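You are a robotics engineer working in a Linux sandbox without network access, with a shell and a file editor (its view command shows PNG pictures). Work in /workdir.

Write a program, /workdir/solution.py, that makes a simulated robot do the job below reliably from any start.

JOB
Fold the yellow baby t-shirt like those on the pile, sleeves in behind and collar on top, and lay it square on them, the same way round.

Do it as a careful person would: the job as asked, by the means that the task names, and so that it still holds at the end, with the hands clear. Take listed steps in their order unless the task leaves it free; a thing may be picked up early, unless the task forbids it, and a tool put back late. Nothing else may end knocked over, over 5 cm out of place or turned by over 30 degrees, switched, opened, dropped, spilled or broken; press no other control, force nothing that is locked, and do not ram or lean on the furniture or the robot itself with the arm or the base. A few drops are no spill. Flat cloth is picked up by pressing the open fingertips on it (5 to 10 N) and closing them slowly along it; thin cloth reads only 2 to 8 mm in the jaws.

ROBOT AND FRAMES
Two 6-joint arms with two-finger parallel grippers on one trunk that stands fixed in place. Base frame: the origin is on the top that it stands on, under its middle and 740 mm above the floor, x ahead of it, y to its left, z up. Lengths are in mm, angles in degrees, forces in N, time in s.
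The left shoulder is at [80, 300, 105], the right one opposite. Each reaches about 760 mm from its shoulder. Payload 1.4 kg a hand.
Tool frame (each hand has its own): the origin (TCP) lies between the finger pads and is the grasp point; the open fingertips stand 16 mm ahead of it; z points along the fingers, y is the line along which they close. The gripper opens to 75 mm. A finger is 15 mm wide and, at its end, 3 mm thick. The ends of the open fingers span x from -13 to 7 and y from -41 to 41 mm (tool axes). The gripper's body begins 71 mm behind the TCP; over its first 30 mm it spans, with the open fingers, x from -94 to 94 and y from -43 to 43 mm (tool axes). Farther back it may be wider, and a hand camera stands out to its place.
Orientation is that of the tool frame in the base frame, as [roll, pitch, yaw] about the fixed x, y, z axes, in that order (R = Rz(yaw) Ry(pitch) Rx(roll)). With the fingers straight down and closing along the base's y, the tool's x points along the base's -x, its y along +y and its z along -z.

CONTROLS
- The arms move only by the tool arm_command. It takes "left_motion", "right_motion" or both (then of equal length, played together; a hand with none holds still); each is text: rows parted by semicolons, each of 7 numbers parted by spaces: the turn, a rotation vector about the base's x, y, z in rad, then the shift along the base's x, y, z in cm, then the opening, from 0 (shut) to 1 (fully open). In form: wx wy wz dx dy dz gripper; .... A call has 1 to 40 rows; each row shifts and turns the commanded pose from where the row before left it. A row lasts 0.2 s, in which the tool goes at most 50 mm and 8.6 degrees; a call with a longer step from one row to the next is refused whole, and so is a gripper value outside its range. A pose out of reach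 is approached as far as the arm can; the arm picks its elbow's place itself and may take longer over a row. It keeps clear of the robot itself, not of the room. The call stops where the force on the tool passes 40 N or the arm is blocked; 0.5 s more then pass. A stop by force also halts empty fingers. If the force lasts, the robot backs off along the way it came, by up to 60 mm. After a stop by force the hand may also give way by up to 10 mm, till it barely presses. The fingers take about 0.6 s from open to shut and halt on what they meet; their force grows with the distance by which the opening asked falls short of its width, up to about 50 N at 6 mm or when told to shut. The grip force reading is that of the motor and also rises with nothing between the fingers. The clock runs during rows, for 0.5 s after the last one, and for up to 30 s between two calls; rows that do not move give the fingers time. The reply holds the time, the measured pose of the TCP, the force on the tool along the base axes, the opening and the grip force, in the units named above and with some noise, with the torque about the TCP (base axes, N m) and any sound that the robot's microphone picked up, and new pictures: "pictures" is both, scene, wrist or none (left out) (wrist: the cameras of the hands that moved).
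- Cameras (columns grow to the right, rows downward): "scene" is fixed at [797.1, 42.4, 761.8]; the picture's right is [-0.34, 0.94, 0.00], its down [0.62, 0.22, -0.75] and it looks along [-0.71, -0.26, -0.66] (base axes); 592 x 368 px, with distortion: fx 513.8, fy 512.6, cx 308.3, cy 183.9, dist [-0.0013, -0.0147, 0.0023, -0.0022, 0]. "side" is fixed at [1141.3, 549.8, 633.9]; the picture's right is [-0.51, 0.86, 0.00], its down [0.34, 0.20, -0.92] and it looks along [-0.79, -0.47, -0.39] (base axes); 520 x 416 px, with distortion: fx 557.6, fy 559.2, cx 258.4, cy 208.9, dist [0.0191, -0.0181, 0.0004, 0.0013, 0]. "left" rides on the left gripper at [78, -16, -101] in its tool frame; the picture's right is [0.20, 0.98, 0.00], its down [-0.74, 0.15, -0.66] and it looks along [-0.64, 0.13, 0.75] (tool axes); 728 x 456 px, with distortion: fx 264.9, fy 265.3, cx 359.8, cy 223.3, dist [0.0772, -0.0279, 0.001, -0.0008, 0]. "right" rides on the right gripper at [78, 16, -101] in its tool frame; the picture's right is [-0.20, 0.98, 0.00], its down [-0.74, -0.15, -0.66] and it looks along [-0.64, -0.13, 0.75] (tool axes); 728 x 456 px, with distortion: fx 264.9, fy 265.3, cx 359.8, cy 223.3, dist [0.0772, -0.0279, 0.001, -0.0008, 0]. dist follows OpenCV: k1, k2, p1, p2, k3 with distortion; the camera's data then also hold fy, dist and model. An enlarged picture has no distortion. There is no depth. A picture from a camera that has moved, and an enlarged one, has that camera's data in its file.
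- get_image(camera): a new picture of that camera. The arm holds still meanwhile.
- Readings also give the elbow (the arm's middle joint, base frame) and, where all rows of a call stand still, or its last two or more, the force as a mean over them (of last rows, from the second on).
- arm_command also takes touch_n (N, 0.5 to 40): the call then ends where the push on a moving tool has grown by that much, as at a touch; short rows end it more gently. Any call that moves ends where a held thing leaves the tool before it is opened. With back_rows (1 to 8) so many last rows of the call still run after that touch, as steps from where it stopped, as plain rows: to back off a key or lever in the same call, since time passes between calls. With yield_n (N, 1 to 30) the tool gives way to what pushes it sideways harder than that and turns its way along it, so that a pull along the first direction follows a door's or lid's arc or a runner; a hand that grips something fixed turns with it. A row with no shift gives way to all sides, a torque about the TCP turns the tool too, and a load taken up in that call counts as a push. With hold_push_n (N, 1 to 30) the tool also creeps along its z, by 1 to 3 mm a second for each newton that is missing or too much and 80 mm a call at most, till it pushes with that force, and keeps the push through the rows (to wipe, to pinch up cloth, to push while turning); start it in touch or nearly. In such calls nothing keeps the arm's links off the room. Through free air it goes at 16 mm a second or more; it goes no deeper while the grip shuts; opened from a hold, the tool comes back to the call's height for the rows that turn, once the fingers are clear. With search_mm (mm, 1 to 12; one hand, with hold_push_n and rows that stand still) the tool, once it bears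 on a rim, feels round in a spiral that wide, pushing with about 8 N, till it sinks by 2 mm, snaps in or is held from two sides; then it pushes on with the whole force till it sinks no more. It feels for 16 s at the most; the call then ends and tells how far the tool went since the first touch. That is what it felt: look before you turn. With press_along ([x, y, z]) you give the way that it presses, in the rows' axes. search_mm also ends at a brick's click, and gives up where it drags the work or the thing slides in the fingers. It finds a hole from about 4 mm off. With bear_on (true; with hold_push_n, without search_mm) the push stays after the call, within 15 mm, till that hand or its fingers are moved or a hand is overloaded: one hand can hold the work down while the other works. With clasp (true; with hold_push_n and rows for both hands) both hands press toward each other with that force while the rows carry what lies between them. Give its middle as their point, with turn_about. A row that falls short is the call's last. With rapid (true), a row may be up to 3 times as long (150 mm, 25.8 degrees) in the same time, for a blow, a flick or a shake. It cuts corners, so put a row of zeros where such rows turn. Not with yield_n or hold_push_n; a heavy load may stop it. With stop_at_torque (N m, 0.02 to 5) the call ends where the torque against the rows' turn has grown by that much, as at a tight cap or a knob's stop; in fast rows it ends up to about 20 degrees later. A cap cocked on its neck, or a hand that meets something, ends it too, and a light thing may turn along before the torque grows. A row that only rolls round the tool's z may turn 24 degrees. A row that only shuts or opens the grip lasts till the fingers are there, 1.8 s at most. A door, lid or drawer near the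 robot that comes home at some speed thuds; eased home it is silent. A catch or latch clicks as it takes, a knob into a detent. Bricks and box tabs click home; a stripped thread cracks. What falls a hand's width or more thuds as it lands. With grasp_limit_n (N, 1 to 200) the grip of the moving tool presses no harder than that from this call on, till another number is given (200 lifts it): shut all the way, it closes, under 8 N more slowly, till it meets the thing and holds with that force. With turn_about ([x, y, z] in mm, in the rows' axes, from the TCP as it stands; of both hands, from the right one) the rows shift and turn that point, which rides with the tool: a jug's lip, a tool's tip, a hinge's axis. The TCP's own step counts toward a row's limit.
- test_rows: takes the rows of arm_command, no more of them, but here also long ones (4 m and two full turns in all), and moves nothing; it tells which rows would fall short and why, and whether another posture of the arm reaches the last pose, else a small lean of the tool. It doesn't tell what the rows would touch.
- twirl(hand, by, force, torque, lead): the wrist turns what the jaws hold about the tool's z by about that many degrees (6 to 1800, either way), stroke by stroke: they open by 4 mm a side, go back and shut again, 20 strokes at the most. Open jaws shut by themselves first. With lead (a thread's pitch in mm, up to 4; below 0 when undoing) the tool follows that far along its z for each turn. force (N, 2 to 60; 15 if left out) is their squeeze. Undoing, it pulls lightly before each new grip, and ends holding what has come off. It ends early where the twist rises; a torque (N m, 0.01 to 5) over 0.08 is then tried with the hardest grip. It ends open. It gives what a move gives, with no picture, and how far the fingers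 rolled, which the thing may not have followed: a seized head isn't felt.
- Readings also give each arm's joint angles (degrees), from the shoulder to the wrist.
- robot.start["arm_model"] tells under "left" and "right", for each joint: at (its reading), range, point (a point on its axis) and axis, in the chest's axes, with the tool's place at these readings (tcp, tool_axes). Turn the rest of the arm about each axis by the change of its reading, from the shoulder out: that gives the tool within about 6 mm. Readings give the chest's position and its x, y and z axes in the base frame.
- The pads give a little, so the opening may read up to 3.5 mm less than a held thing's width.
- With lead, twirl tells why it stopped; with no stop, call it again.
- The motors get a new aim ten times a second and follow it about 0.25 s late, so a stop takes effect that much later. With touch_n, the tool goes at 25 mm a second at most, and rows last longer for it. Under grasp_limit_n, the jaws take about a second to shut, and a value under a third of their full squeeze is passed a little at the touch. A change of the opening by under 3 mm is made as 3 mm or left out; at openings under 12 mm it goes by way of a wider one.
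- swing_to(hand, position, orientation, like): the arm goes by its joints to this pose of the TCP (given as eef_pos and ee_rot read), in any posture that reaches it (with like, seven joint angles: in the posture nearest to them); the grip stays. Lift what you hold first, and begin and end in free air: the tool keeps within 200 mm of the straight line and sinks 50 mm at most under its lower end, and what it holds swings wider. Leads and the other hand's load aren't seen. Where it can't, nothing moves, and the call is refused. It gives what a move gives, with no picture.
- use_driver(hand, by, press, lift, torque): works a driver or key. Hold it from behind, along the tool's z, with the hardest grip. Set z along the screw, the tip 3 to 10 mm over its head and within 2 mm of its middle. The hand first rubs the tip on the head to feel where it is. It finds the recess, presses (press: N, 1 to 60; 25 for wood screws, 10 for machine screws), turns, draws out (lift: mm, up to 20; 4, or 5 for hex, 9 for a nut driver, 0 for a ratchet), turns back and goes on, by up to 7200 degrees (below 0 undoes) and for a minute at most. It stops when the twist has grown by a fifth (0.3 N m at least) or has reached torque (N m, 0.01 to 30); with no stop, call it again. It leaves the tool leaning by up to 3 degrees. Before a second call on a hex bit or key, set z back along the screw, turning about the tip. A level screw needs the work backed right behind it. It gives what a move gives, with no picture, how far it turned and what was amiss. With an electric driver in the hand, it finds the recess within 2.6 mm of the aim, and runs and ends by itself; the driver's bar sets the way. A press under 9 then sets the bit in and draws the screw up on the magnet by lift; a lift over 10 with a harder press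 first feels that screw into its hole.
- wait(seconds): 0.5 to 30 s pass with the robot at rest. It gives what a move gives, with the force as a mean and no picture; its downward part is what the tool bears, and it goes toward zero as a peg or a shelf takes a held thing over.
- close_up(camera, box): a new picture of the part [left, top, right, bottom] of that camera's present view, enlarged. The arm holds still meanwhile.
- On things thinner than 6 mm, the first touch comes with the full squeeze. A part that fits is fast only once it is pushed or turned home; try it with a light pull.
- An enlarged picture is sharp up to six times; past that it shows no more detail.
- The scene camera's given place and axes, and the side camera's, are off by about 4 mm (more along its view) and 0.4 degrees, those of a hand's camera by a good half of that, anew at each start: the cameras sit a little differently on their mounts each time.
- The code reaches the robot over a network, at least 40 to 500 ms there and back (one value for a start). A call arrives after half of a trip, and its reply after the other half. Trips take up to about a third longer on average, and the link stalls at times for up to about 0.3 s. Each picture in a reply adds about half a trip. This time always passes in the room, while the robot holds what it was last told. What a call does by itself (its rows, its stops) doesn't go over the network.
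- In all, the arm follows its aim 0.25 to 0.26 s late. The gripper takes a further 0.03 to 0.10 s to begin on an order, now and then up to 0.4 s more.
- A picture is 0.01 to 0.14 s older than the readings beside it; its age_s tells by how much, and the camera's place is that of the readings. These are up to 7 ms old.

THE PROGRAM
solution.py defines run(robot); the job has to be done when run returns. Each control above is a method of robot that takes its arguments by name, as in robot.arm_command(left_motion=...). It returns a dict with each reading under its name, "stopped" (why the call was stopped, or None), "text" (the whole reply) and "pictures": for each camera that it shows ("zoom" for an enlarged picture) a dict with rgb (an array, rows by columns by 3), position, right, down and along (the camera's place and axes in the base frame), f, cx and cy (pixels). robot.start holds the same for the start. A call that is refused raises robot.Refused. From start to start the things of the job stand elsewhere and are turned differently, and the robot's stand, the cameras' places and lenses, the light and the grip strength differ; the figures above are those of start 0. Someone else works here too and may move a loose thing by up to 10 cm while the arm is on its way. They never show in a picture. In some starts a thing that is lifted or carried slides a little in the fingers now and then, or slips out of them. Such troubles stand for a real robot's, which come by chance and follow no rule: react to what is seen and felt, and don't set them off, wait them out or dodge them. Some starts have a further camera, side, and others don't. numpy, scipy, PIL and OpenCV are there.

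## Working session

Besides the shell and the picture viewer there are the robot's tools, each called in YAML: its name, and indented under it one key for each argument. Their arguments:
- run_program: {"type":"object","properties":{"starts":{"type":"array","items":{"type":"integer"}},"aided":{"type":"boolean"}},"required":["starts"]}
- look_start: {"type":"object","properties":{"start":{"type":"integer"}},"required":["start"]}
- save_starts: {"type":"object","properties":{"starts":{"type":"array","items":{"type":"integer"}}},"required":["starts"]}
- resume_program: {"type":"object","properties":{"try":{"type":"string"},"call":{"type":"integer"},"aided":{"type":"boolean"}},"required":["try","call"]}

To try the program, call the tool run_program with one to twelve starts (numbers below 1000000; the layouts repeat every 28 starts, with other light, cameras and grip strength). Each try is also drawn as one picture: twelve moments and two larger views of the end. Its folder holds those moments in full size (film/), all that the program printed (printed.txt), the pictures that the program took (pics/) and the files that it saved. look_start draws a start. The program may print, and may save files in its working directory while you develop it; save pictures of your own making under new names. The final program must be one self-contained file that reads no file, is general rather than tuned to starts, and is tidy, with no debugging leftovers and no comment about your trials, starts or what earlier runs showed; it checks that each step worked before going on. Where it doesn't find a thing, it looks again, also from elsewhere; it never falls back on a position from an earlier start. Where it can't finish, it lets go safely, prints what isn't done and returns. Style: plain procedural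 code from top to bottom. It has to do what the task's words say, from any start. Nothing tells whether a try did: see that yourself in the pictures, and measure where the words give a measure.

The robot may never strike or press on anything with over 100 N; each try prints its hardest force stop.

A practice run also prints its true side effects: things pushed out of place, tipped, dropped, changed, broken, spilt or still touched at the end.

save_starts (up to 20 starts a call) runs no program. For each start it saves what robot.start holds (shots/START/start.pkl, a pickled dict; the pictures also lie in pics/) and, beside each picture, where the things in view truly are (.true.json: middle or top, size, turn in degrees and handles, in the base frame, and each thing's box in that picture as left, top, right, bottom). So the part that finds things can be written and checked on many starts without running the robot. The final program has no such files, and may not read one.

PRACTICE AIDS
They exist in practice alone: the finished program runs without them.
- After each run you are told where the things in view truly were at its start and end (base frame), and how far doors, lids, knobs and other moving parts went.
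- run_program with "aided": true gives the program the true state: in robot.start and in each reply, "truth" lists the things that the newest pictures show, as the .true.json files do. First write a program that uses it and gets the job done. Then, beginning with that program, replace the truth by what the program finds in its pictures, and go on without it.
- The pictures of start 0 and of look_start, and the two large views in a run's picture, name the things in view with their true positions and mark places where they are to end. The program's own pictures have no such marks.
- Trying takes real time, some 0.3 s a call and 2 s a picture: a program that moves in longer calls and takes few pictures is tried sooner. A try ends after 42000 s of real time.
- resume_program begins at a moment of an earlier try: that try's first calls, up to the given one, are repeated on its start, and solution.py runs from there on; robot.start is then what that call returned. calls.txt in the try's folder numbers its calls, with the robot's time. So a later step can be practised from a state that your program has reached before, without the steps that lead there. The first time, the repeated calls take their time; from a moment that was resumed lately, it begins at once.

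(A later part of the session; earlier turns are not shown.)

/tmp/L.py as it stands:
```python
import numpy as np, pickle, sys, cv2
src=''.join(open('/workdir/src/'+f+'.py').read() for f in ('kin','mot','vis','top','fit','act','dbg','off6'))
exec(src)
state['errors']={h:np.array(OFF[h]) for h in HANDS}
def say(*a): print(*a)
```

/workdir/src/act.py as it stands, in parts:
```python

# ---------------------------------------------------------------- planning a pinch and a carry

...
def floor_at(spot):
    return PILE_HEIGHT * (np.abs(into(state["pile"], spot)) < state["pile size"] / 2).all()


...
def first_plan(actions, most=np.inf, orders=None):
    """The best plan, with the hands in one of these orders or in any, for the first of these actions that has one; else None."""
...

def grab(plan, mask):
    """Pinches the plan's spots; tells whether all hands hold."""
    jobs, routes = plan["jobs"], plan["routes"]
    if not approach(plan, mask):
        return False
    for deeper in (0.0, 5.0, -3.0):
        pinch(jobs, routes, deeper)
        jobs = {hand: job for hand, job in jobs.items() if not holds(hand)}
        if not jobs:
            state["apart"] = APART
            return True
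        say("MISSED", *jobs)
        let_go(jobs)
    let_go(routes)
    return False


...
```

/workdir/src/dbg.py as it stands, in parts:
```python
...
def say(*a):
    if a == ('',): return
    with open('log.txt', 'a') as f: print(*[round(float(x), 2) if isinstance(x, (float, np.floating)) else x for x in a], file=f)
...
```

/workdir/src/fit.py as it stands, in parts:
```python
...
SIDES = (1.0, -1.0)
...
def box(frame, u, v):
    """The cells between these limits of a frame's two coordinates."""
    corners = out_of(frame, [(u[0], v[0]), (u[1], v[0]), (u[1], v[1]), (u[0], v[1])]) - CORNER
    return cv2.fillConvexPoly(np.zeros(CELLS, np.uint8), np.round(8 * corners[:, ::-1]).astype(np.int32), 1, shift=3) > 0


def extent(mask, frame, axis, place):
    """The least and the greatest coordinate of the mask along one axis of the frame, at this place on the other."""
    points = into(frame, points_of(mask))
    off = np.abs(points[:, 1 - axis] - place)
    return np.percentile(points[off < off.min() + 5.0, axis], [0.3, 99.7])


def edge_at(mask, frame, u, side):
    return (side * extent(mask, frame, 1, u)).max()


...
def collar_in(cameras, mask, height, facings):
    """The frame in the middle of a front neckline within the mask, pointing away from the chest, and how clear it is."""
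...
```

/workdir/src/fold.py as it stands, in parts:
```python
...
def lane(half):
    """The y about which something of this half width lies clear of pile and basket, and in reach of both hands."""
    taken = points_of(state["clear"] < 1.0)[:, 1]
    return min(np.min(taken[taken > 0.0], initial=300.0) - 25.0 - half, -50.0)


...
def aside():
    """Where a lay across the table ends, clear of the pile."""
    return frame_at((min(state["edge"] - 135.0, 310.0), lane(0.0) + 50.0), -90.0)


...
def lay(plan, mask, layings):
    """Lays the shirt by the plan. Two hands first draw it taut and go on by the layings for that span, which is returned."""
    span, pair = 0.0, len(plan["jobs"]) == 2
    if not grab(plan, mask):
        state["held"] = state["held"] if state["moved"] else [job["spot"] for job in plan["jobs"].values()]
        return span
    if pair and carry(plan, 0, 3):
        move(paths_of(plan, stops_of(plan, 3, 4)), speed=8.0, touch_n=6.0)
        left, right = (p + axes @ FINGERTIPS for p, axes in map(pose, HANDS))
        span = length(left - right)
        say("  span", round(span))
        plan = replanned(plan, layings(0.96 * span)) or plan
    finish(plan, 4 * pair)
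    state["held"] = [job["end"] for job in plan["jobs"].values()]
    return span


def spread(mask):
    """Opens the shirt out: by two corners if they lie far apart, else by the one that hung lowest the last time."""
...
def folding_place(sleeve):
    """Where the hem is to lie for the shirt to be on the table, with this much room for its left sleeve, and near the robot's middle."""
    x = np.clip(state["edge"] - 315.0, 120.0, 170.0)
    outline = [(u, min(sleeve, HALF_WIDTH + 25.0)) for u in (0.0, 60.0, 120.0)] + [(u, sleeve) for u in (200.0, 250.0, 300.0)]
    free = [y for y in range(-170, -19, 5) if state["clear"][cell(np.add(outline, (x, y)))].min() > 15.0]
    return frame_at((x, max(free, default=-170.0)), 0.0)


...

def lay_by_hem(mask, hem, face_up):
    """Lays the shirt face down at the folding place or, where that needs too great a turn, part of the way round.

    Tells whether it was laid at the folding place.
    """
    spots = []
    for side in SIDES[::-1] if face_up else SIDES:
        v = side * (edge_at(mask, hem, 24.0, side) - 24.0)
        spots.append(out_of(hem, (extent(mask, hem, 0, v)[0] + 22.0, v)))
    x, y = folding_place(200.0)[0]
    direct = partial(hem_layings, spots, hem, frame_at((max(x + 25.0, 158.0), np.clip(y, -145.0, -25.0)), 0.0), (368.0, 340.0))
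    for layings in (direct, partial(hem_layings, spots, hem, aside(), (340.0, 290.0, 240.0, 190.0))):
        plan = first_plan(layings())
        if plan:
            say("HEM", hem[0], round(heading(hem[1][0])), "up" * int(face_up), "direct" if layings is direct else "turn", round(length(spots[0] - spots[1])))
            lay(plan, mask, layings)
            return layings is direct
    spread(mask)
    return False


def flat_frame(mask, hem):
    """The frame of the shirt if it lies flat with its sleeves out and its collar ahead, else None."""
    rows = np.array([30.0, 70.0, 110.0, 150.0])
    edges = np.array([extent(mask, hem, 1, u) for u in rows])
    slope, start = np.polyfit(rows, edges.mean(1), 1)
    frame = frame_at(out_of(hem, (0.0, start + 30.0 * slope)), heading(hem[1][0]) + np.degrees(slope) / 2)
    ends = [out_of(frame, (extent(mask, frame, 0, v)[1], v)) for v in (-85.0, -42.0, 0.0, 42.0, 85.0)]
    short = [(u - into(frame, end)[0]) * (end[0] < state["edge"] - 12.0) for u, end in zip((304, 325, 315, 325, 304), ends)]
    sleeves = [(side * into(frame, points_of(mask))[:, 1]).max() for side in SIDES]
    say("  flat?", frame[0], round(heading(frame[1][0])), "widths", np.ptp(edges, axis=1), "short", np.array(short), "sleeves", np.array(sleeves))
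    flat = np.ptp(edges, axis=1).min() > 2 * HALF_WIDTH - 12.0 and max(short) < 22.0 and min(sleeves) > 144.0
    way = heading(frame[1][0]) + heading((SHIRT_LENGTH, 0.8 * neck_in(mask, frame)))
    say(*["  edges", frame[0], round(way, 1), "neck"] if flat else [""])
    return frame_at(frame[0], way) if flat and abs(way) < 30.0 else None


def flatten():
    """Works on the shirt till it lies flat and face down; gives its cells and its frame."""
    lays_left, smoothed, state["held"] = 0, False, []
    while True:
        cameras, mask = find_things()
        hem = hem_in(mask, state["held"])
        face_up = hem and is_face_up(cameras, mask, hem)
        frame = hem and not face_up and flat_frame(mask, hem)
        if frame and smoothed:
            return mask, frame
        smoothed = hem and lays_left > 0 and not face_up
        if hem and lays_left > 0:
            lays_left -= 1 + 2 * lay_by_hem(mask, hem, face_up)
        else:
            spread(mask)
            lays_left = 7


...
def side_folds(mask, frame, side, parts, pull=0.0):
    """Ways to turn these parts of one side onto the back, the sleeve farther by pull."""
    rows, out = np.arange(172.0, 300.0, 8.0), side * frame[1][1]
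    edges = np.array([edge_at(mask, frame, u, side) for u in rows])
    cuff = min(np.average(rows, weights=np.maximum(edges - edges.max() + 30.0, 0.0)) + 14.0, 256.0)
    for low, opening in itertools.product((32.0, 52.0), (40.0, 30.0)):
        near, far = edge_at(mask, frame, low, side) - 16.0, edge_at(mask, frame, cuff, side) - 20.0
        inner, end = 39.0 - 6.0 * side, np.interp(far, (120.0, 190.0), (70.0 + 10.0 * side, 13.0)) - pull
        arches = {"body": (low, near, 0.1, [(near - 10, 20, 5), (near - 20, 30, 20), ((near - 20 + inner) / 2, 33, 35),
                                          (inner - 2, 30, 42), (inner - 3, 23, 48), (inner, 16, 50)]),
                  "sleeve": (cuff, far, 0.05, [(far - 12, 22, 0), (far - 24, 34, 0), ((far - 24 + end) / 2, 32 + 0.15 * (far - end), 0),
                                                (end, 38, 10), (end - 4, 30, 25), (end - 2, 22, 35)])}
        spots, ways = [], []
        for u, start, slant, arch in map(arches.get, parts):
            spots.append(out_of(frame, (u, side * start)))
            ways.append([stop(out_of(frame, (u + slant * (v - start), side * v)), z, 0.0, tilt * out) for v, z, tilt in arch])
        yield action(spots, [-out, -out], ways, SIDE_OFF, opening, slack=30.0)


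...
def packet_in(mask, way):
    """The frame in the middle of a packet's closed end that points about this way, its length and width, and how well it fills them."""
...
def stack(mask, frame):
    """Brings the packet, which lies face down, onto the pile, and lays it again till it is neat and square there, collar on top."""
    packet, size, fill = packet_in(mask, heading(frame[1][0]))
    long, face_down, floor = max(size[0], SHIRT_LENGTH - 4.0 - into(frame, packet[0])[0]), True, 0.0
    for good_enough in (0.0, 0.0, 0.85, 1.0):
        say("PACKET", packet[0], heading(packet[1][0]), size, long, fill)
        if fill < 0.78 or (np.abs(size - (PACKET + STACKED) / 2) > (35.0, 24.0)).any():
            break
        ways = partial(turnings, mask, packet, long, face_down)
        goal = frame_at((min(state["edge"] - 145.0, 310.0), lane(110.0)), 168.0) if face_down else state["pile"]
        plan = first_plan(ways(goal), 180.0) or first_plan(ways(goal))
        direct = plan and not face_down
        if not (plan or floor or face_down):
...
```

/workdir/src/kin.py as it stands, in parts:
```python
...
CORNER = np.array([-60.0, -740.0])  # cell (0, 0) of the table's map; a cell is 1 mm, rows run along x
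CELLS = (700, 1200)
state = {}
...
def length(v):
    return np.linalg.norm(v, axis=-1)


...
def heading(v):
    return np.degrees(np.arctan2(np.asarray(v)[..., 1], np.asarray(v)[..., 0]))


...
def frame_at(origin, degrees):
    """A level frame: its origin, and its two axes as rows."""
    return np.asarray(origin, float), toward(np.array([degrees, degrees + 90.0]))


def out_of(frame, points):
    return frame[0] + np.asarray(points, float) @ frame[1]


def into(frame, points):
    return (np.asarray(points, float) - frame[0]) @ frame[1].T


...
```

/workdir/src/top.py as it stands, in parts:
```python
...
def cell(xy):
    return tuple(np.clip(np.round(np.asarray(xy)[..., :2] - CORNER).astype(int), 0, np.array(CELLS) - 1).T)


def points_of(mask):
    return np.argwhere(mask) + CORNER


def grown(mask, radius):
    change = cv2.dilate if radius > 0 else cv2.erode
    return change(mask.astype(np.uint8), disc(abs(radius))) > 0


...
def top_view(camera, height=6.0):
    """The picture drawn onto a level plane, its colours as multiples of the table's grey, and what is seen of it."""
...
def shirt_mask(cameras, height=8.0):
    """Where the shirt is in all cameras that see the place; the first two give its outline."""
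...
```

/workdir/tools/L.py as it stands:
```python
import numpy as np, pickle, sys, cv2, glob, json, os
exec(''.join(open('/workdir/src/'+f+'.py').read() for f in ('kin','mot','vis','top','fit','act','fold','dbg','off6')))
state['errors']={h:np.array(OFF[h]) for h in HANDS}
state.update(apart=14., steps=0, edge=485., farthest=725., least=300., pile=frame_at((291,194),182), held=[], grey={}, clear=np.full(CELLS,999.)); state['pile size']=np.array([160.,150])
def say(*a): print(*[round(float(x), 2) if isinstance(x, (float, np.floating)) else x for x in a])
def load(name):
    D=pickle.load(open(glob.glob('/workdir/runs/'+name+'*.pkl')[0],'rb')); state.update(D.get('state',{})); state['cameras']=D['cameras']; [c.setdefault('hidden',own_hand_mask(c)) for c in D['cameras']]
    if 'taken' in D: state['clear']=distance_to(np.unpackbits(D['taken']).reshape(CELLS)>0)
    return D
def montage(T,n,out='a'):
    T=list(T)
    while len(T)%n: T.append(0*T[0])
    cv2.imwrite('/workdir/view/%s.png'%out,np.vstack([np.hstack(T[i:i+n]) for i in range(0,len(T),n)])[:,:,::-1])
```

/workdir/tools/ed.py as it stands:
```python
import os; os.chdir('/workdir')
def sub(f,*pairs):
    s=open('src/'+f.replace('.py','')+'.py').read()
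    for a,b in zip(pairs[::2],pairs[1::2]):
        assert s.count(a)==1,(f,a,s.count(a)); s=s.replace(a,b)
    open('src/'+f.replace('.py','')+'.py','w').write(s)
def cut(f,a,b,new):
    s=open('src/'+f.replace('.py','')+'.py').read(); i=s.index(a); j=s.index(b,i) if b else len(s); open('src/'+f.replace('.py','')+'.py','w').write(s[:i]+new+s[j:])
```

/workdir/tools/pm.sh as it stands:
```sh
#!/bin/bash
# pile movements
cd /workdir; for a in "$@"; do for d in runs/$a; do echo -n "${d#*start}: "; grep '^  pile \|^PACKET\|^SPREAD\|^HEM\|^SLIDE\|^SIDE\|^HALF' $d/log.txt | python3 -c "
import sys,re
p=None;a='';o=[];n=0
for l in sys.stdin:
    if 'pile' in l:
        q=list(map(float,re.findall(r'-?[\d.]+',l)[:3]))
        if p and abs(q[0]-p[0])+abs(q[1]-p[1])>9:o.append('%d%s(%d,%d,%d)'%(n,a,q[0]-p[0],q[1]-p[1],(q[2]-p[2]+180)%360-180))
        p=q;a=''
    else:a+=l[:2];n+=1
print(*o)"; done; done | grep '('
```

```bash
cd /workdir; cat > /tmp/e.py <<'E'
exec(open('/workdir/tools/ed.py').read())
sub('fold','(0.0, 0.0, 0.85, 1.0)','(0.0, 0.8, 0.85, 1.0)','39.0 - 6.0 * side','41.5 - 8.5 * side','lane(0.0) + 50.0','lane(100.0) + 50.0',
'if not grab(plan, mask):\n        state["held"]','if not grab(plan, mask, max(job["thick"] for job in plan["jobs"].values()) / 2):\n        state["held"]')
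sub('act','def grab(plan, mask):\n    """Pinches the plan\'s spots; tells whether all hands hold."""','def grab(plan, mask, step=4.0):\n    """Pinches the plan\'s spots, a step farther in after each miss; tells whether all hands hold."""','(0.0, 5.0, -3.0)','(0.0, step, 2 * step)')
cut('fold','def lay_by_hem','def flat_frame','''def hem_plan(mask, hem, face_up):
    """The plan and the layings that take the shirt face down to the folding place or else part of the way round, and which of the two."""
    spots = []
    for side in SIDES[::-1] if face_up else SIDES:
        v = side * (edge_at(mask, hem, 24.0, side) - 24.0)
        spots.append(out_of(hem, (extent(mask, hem, 0, v)[0] + 22.0, v)))
    x, y = np.clip(folding_place(200.0)[0] + (25.0, 0.0), (158.0, -135.0), (np.inf, -25.0))
    for direct, end, runs in ((True, frame_at((max(x, 85.0 - 0.7 * y), y), 0.0), (368.0, 340.0)), (False, aside(), (340.0, 290.0, 240.0, 190.0))):
        layings = partial(hem_layings, spots, hem, end, runs)
        plan = first_plan(layings())
        if plan:
            say("HEM", hem[0], round(heading(hem[1][0])), "up" * int(face_up), "direct" if direct else "turn", round(length(spots[0] - spots[1])))
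            return plan, layings, direct
    return None


''')
cut('fold','        if frame and smoothed:','# ------','''        found = hem and lays_left > 0 and not (frame and smoothed) and hem_plan(mask, hem, face_up)
        smoothed = found and not face_up
        if found:
            plan, layings, direct = found
            lay(plan, mask, layings)
            lays_left -= 1 + 2 * direct
        elif frame:
            return mask, frame
        else:
            spread(mask)
            lays_left = 7


''')
E
python3 /tmp/e.py; ls -d runs/*start{175,98,107,63,154,163,161}; for d in runs/*start{175,98,107,63,154,163,161}; do ls $d | grep -E "top.*(stack|end).*pkl" | tr '\n' ' '; echo; done; cat tools/ac.py tools/hv.py
```

```text
runs/066_start63
runs/068_start107
runs/068_start98
runs/070_start154
runs/070_start163
runs/071_start161
runs/071_start175
top10_stack.pkl top11_stack.pkl top12_end.pkl 
top15_stack.pkl top16_end.pkl top17_stack.pkl top18_end.pkl 
top16_stack.pkl top17_end.pkl top18_stack.pkl top19_end.pkl 
top12_stack.pkl top13_end.pkl top14_stack.pkl top15_end.pkl top16_stack.pkl top17_end.pkl 
top10_stack.pkl top11_stack.pkl top12_end.pkl 
top11_stack.pkl top12_stack.pkl top13_end.pkl 
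top11_stack.pkl top12_stack.pkl top13_end.pkl top14_stack.pkl 
# ac.py RUNGLOB.. : every result on the pile with its measures
exec(open('/workdir/tools/L.py').read())
T=[]; k=float(os.environ.get('K',1.35)); H=112
keep=zoom=lambda *a:None
for f in sorted(sum((glob.glob('/workdir/runs/'+a+'/top*end.pkl') for a in sys.argv[1:]),[])):
    if os.environ.get('LAST') and f!=sorted(glob.glob(os.path.dirname(f)+'/top*.pkl'))[-1]: continue
    D=load(f[14:-4]); m=shirt_mask(D['cameras'],58.); mid=points_of(m).mean(0)
    if not floor_at(mid): continue
    packet,size,fill=packet_in(m,heading(state['pile'][1][0])); out=[]
    say=lambda *a: out.extend(a)
    u=untidiness(D['cameras'],m,packet,fill)
    c=min(D['cameras'],key=lambda c:length(c['position'][:2]-mid)+(m&~top_view(c,65)[1]).sum()/10)
    im=np.clip(top_view(c,65)[0]*140,0,255).astype(np.uint8); dots=np.indices(CELLS).sum(0)%8<3
    pb=box(state['pile'],(-84,94),(-81,81)); im[pb&~grown(pb,-1)&dots]=(0,0,255); im[m&~grown(m,-1)&dots]=(255,0,255)
    q=cell(state['pile'][0]); im=np.pad(im,((H,H),(H,H),(0,0)))[q[0]:q[0]+2*H,q[1]:q[1]+2*H][::-1,::-1]
    im=cv2.resize(im,None,fx=k,fy=k,interpolation=cv2.INTER_CUBIC); im=np.pad(im,((30,0),(0,0),(0,0)))
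    fm=lambda a:' '.join('%d'%v for v in a)
    cv2.putText(im,'%s %.2f  %s'%(f.split('start')[1][:-8].replace('top',''),u,fm(out[1])),(3,12),0,0.45,(255,255,255),1); cv2.putText(im,fm(out[3]),(3,27),0,0.45,(255,255,0),1); T.append(im)
n=int(os.environ.get('N',6))
for j in range(0,len(T),4*n): montage(T[j:j+4*n],n,'abcdef'[j//(4*n)])
print(len(T))
# hv.py RUN/heldNN ... : both hand cameras while the flap is held, in the shirt's frame
exec(open('/workdir/tools/L.py').read())
T=[]
for a in sys.argv[1:]:
  for f in sorted(glob.glob('/workdir/runs/'+a+'*.pkl')):
    D=load(f[14:-4]); fr=D['frame']; s=D['side']
    for c in D['cameras']:
        rgb,seen=top_view(c,float(os.environ.get('Z',20))); im=np.clip(rgb*135*(0.55+0.45*seen[...,None]),0,255).astype(np.uint8)
        U,V=np.meshgrid(np.arange(340,-30,-1.),np.arange(150,-150,-1.),indexing='ij'); P=(out_of(fr,np.stack([U,V],-1))-CORNER).astype(np.float32)
        im=cv2.remap(im,P[...,1],P[...,0],1); im[::3,int(150-s*76)]=(255,0,0)
        q=into(fr,c['position'][:2]); cv2.circle(im,(int(150-q[1]),int(np.clip(340-q[0],0,369))),4,(0,0,255),-1)
        cv2.putText(im,f.split('start')[1][:-4]+c['hand'][0],(3,14),0,0.5,(255,255,255),1); T.append(cv2.resize(im,None,fx=.75,fy=.75,interpolation=cv2.INTER_AREA))
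montage(T,8)
```

```bash
cd /workdir; cat > tools/wv.py <<'E'
# wall results: every camera that sees the pile
exec(open('/workdir/tools/L.py').read())
T=[];H=150
for a in sys.argv[1:]:
  for f in sorted(glob.glob('/workdir/runs/'+a+'*.pkl')):
    D=load(f[14:-4]); row=[]
    for c in D['cameras']:
        rgb,seen=top_view(c,float(os.environ.get('Z',40))); pb=box(state['pile'],(-80,80),(-75,75))
        if (pb&seen).sum()<8000: continue
        im=np.clip(rgb*140*(0.6+0.4*seen[...,None]),0,255).astype(np.uint8); dots=np.indices(CELLS).sum(0)%8<3
        im[pb&~grown(pb,-1)&dots]=(0,0,255)
        q=cell(state['pile'][0]); im=np.pad(im,((H,H),(H,H),(0,0)))[q[0]:q[0]+2*H,q[1]:q[1]+2*H][::-1,::-1].copy()
        cv2.putText(im,f.split('start')[1][:-4].replace('top','')+' '+str(c['position'].astype(int)),(3,12),0,0.45,(255,0,0),1); row.append(im)
    T+=(row+[0*im])[:2]
montage(T,6)
E
python3 tools/wv.py 066_start63/top12 068_start107/top16 068_start107/top18 068_start98/top17 068_start98/top19 070_start154/top13 070_start154/top17 070_start163/top12 071_start175/top13
```

```text
(no output)
```

View /workdir/view/a.png

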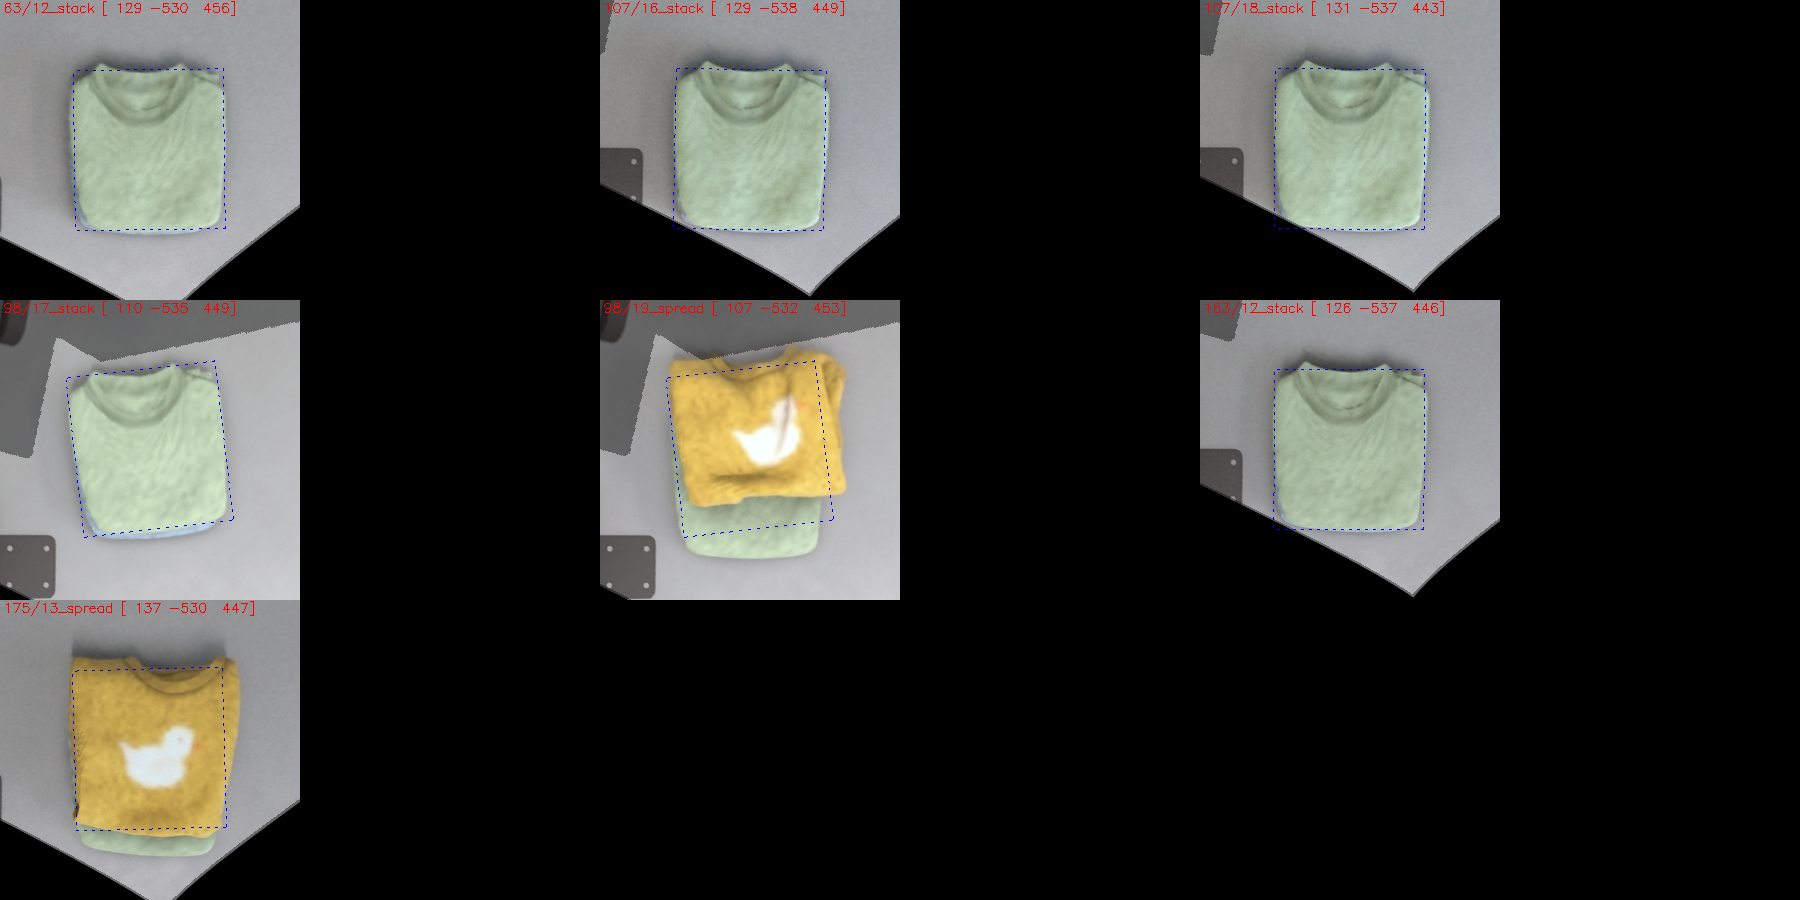

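```bash
cd /workdir; sed -i 's/T+=(row+\[0\*im\])\[:2\]/T+=row/' tools/wv.py; python3 tools/wv.py '066_start63/*end' '068_start107/*end' '068_start98/*end' '070_start154/*end' '070_start163/*end' '071_start175/*end' '071_start161/*end' '069_start119/*end' '069_start131/*end'; for s in 175 161 154 163; do grep -il "pile\|shirt" runs/07*_start$s/*.txt; done; tail -n 12 runs/071_start175/calls.txt | cut -c1-200
```

```text
runs/071_start175/log.txt
runs/071_start161/log.txt
runs/070_start154/log.txt
runs/070_start154/printed.txt
runs/070_start163/log.txt
134 371.5 s arm_command
135 375.9 s arm_command
136 381.5 s arm_command
137 382.7 s arm_command
138 383.7 s arm_command
139 386.1 s arm_command
140 389.1 s arm_command
141 393.1 s arm_command
142 397.8 s arm_command
143 399.9 s arm_command
144 403.9 s arm_command
145 408.2 s arm_command
```

View /workdir/view/a.png

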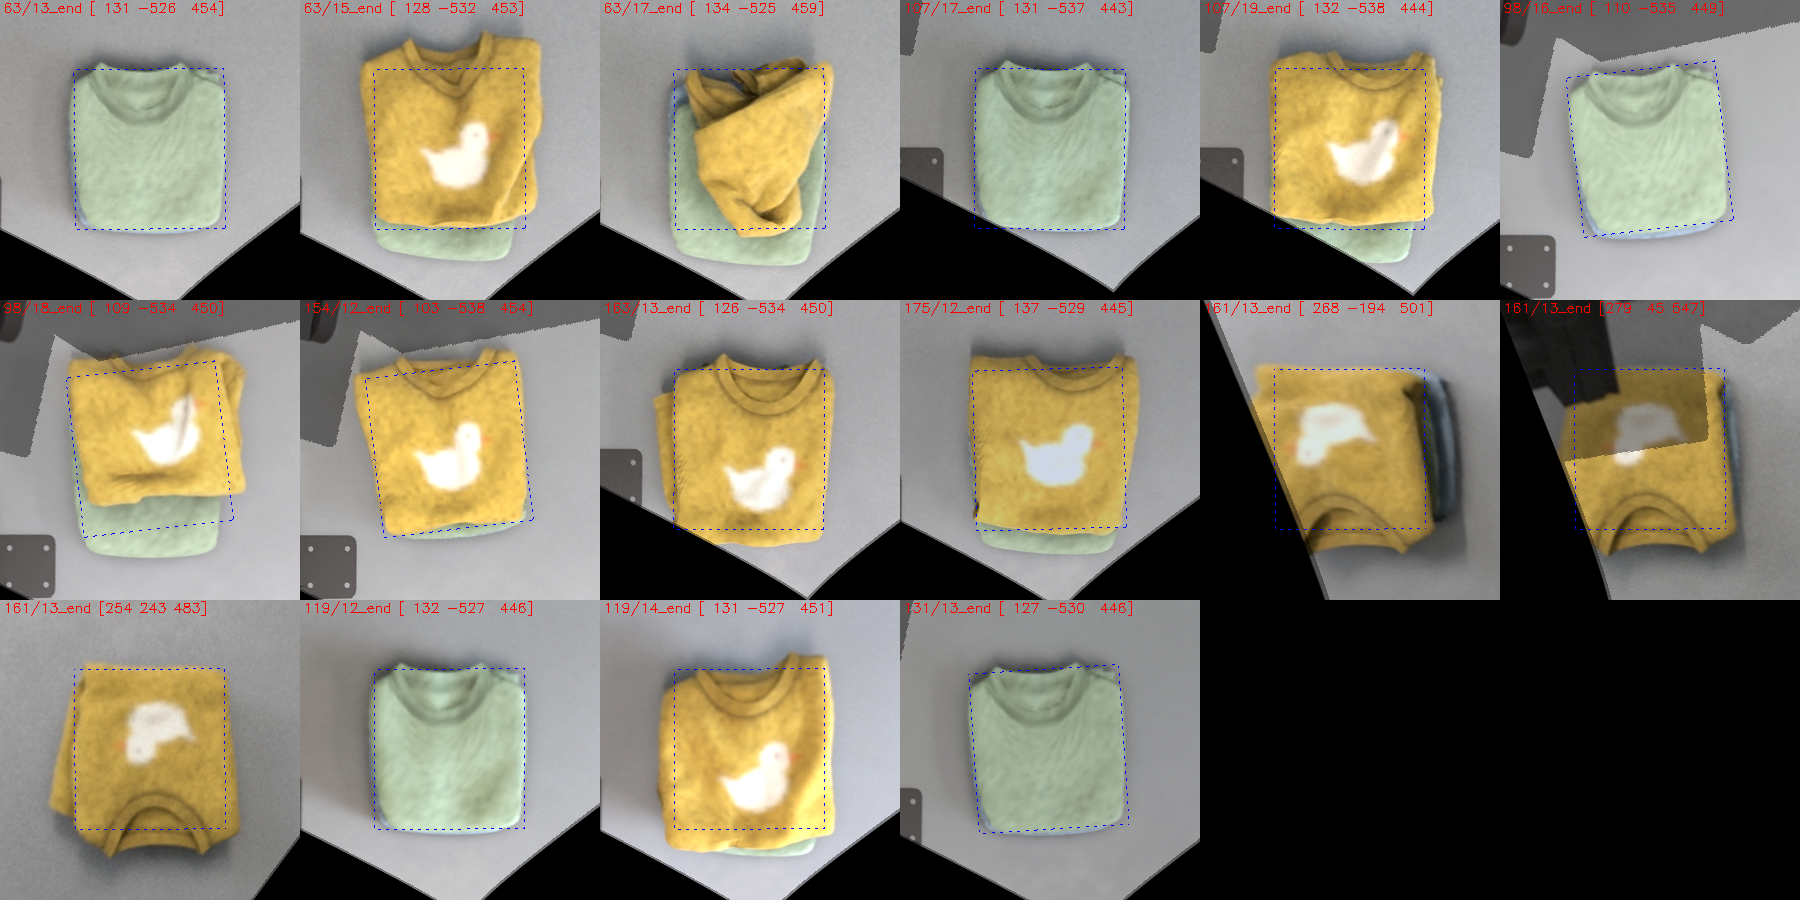

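```bash
cd /workdir; python3 -c "
import json,glob
f=glob.glob('shots/7/pics/*scene*.true.json')+glob.glob('shots/7/*scene*.true.json')+glob.glob('shots/0/*scene*.true.json')+glob.glob('shots/0/pics/*scene*.true.json')
print(f)
for t in json.load(open(f[-1])) if isinstance(json.load(open(f[-1])),list) else [json.load(open(f[-1]))]: print(str(t)[:1500])
"; tools/pm.sh '066*' '068*' '069*' '070*' '071*'; grep -A14 "top11_stack" runs/071_start175/log.txt | cut -c1-220; grep -n "" runs/071_start175/calls.txt | sed -n 108,128p
```

```text
['shots/7/pics/000_scene.true.json', 'shots/0/pics/000_scene.true.json']
{'time_s': 0.0, 'things': [{'name': 'baby t-shirt', 'centre': [244.0, -260.0, 28.0], 'corners': [[237.0, -159.0, 2.0], [136.0, -314.0, 2.0], [283.0, -335.0, 29.0], [295.0, -165.0, 24.0]], 'top_z': 88.0, 'own_corners': [[265.0, -237.0, 1.0], [231.0, -218.0, 1.0], [189.0, -289.0, 1.0], [299.0, -176.0, 24.0]], 'lies_open': 0.25, 'neck': [310.0, -307.0, 8.0], 'box': [209, 223, 308, 301]}, {'name': 'folded baby t-shirt', 'centre': [265.0, 149.0, 30.0], 'size': [163.0, 178.0, 20.0], 'yaw': 90.0, 'tilt': 0, 'foot_top_z': [20.0, 40.0], 'box': [432, 290, 533, 378]}, {'name': 'folded baby t-shirt', 'centre': [269.0, 146.0, 10.0], 'size': [163.0, 178.0, 20.0], 'yaw': 87.0, 'tilt': 0, 'foot_top_z': [-2.0, 22.0], 'box': [425, 304, 448, 378]}]}
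63: 16PAPAPASP(-34,2,-6)
68: 2SP(11,16,-10)
101: 9SP(4,-6,0)
111: 10PA(-10,-1,1)
96: 2SP(6,18,-10) 12PA(-29,0,6) 14PASP(-7,-9,1) 17SP(-2,8,0)
98: 19PAPASPSP(-25,3,-6)
112: 2SP(7,5,0) 9SLSISL(-17,10,-4)
113: 12PA(-18,-6,5)
114: 10PA(-11,6,4)
130: 4SP(6,5,0)
149: 24PA(-8,13,-8)
150: 13PA(-13,-4,6)
152: 2SP(3,17,-10) 11PA(-17,-15,17) 12PA(-32,-1,-11) 17SP(3,7,1)
157: 4SP(7,6,-4) 12PA(-27,-8,7) 13PA(-31,-2,-3)
160: 11PA(6,4,0)
166: 11PA(5,7,-4)
175: 13PAPASP(-24,1,-4)
KEPT top11_stack t 308.4 area 26215 cost 3 [[[255, -93, 5], [267, 14, 9], [326, 4, 9], [284, -44, 10]], [219, -41, 2], 39]
  t313.2 real2782 n16 l [318 394 277] lag[-1  4  2] F[0 0 0] w56.2/0 | r [395 -55 100] lag[ 1 -2 -1] F[-4 -2 -1] w56.2/0  
  gone [3 0] 152 152
  t314.4 real2785 n2 r [393 -59  51] lag[ 4  3 -2] F[0 0 0] w56.2/0  
  t315.4 real2791 n2 r [397 -59   7] lag[ 2  4 -2] F[ 0 -1  1] w56.2/0  
  t317.9 real2841 n10 r [386 -56   0] lag[-9  2 -5] F[ 4  0 11] w4.1/54 PUSH 
  t320.7 real2895 n11 r [ 413 -163   35] lag[0 0 2] F[4 2 0] w3.8/54  
  t322.9 real2938 n8 r [ 455 -397   38] lag[-5  2 -2] F[-5  2 -2] w3.8/53  
  t328.1 real3041 n23 r [  64 -558   67] lag[1 3 1] F[0 1 0] w3.8/53  
  t329.8 real3067 n5 r [  28 -558  131] lag[2 3 1] F[2 1 0] w35.6/0  
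  held True
  t333.4 real3074 n15 l [300 309 371] lag[-2 -4  0] F[ 0 -1  0] w0.0/37 | r [ 208 -565  329] lag[-3 -1  2] F[ 0  0 -1] w0.0/41  
  t337.6 real3083 n17 l [343  15 434] lag[1 2 1] F[ 0  1 -1] w0.0/38 | r [ 359 -159  388] lag[0 2 2] F[-1 -1 -1] w0.0/42  
RESULT [-3. -5.  3. -4.] faults [23. 23. 52. 48. 44. 20. 77. 93. 11. 22.]
KEPT top12_end t 337.6 area 24286 cost None [[[193, -516, 43], [189, -606, 41], [128, -614, 51], [165, -561, 56]], [204, -584, 25], 77]
108:108 295.0 s arm_command
109:109 296.5 s arm_command
110:110 298.1 s arm_command
111:111 299.6 s arm_command
112:112 304.1 s arm_command
113:113 308.4 s arm_command
114:114 313.2 s arm_command
115:115 314.4 s arm_command
116:116 315.4 s arm_command
117:117 317.9 s arm_command
118:118 320.7 s arm_command
119:119 322.9 s arm_command
120:120 328.1 s arm_command
121:121 329.8 s arm_command
122:122 333.4 s arm_command
123:123 337.6 s arm_command
124:124 338.8 s get_image
125:125 339.0 s close_up
126:126 346.6 s arm_command
127:127 350.8 s arm_command
128:128 354.9 s arm_command
```

```bash
cd /workdir; cat > tools/tb.py <<'E'
# strip, face-down packet, flipped packet and result, each in its own frame
exec(open('/workdir/tools/L.py').read())
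import re, multiprocessing as mp
def tile(f,z,way):
    D=load(f[14:-4]); m=shirt_mask(D['cameras'],z); mid=points_of(m).mean(0)
    if floor_at(mid) and z<40: z=58.; m=shirt_mask(D['cameras'],z)
    c=min(D['cameras'],key=lambda c:length(c['position'][:2]-mid)+(m&~top_view(c,z)[1]).sum()/10)
    pk,size,fill=packet_in(m,heading(state['pile'][1][0]) if z>40 else way)
    col,clear=collar_in(D['cameras'],m&box(pk,(80,250),(-150,150)),z+7,heading(pk[1][0])+np.array([-15.,0,15]))
    U,V=np.meshgrid(np.arange(205,-20,-1.),np.arange(108,-108,-1.),indexing='ij'); P=(out_of(pk,np.stack([U,V],-1))-CORNER).astype(np.float32)
    im=cv2.remap(np.clip(top_view(c,z+7)[0]*140,0,255).astype(np.uint8),P[...,1],P[...,0],1)
    cv2.putText(im,'%s %dx%d c%d'%(f.split('start')[1][:9].replace('top',''),*size,into(pk,out_of(col,(-35.,0)))[1]*(clear>.6)),(3,12),0,0.45,(255,0,0),1)
    return im
def job(d):
    F=sorted(glob.glob(d+'/top*.pkl')); I=[i for i,f in enumerate(F) if f.endswith('_fold.pkl')]; T=[]
    for i in I[:1]:
        G=[f for f in F[i+1:i+4] if f.endswith(('stack.pkl','end.pkl'))]
        T=[tile(f,18.,(0,168,168)[k]) for k,f in enumerate(G)]
        T+=[0*T[0]]*(3-len(T)) if T else []
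    return T
T=sum(mp.Pool(2).map(job,sorted(sum((glob.glob('/workdir/runs/'+a) for a in sys.argv[1:]),[]))),[])
montage(T,9)
E
time python3 tools/tb.py '071*' '070_start154' '070_start163'
```

```text
real	0m10.077s
user	0m16.829s
sys	0m1.534s
```

View /workdir/view/a.png

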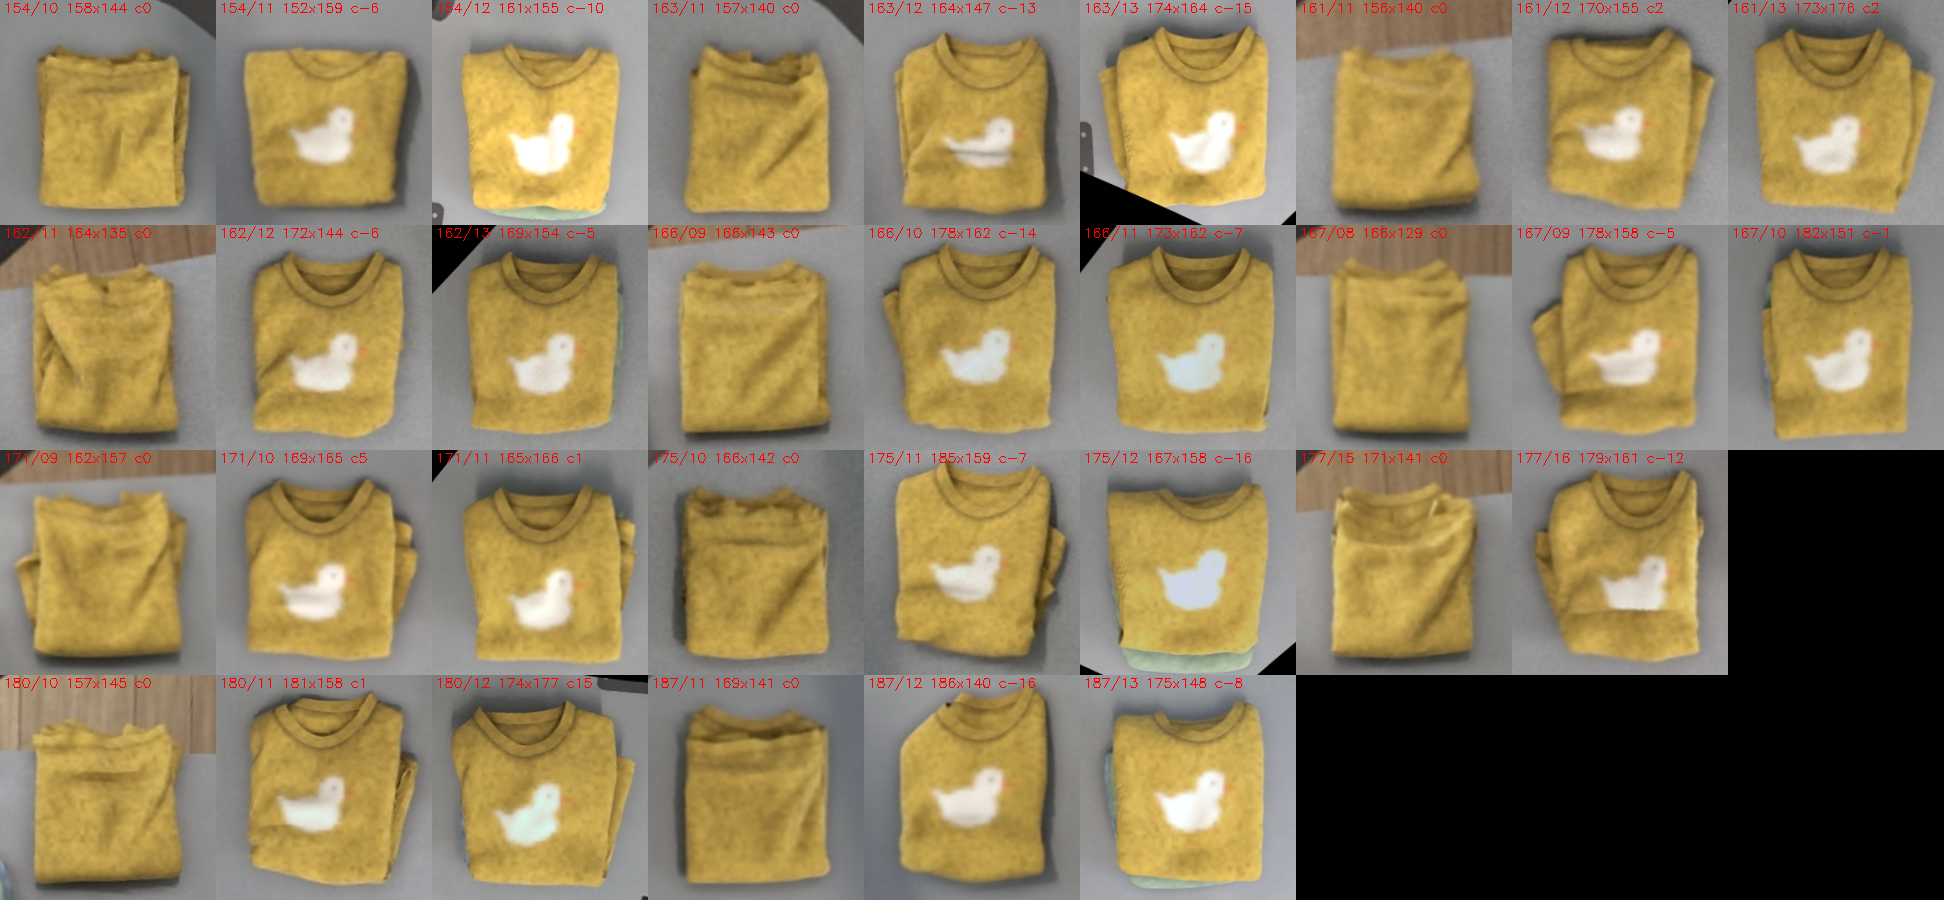

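```bash
cd /workdir; for d in runs/070* runs/071*; do echo -n "${d#*start} "; grep -v '^  t\|pile\|gone' $d/log.txt | awk '/^SIDE 1/{s=""} /held \[/{x=$0; sub(/\] \[.*/,"]",x); s=s x} /^SIDE -1/{s=s " |"} /edges/{e=$0} /^HALF/{print s, e; exit}' | sed 's/\.\([] ]\)/\1/g; s/  */ /g; s/held //g; s/edges \[[^]]*\]/ =>/'; echo; done | grep -v '^$' | cut -c1-200
```

```text
144  [76 82 89 88] [71 74 78 81] | [67 71 74 78]  => 11.0 [67 69 70 70 69 68 69] [65 65 63 66 74 84 93] 0.94
149  [62 76 85 24] | [75 80 86 84] [71 72 73 75]  => -8.5 [ 71 78 83 88 92 108 108] [66 66 65 64 67 78 85] 2.25
150  [76 79 87 94] [71 74 79 83] | [64 65 70 72]  => -0.7 [79 81 82 81 78 77 75] [64 61 59 63 68 74 80] 2.47
151  [68 83 78 44] [67 85 79 47] | [66 67 63 32]  => 3.6 [63 65 66 67 66 67 68] [66 66 63 60 61 63 68] 0.45
152  [70 72 74 80] | [80 90 80 87] [68 73 76 82]  => -2.5 [77 79 81 82 81 80 80] [66 65 64 61 60 75 83] 2.21
154  [67 72 78 47] | [65 66 78 72]  => -5.0 [67 69 69 68 67 66 68] [73 74 75 76 72 78 83] 0.82
155  [65 65 85 98] [63 63 81 95] | [75 77 78 79] [75 76 77 78]  => -3.0 [71 72 73 73 70 69 71] [74 76 73 77 79 84 88] 1.63
156 
157  [76 84 88 88] [66 70 76 71] | [66 67 70 72]  => -2.5 [62 64 64 65 60 80 90] [61 62 62 67 69 74 79] 2.03
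160  [63 70 72 46] | [71 74 76 78]  => -0.9 [68 69 69 70 68 69 62] [59 59 66 71 75 83 88] 1.08
163  [ 58 95 103 115] [53 72 82 91] | [71 75 72 69]  => 3.2 [71 67 67 67 63 60 60] [66 67 68 71 73 73 75] 1.78
164  [63 74 79 73] | [65 69 72 68]  => 8.4 [71 72 71 68 64 60 59] [65 66 64 66 69 76 79] 0.78
161  [100 103 109 52] [79 77 81 26] | [65 66 70 77]  => -0.8 [71 73 72 69 65 62 57] [67 61 60 66 69 76 82] 1.18
162  [65 70 82 83] [63 64 75 34] | [66 66 70 70]  => -3.2 [69 69 69 68 66 66 63] [68 65 67 69 69 70 73] 1.11
166  [ 82 103 108 98] [60 78 86 74] | [71 73 76 78]  => -1.9 [76 78 76 75 72 70 65] [59 59 61 65 69 74 80] 0.72
167  [68 70 70 39] | [60 86 91 77] [58 69 77 61]  => 5.9 [58 61 63 65 64 61 61] [67 64 64 65 65 66 67] 0.82
168 
171  [84 87 93 61] [74 72 75 78] | [60 67 68 17]  => -1.0 [68 72 75 77 77 85 73] [70 66 66 66 66 67 75] 0.9
173 
175  [74 82 88 88] [70 74 80 87] | [73 74 78 78]  => -3.2 [71 69 69 67 63 65 63] [66 66 70 73 73 77 83] 1.3
177  [57 57 61 69] | [63 66 70 75]  => -4.6 [67 69 71 68 66 62 63] [76 69 68 68 69 73 76] 1.33
180  [62 79 83 84] [61 74 77 79] | [65 67 75 82]  => 4.0 [72 76 76 74 71 65 60] [71 60 56 62 66 68 85] 4.63
185 
187  [-50 -26 94 102] [69 69 71 78] | [63 64 67 68]  => -2.8 [66 66 66 65 64 62 59] [74 66 66 67 69 75 80] 1.17
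```

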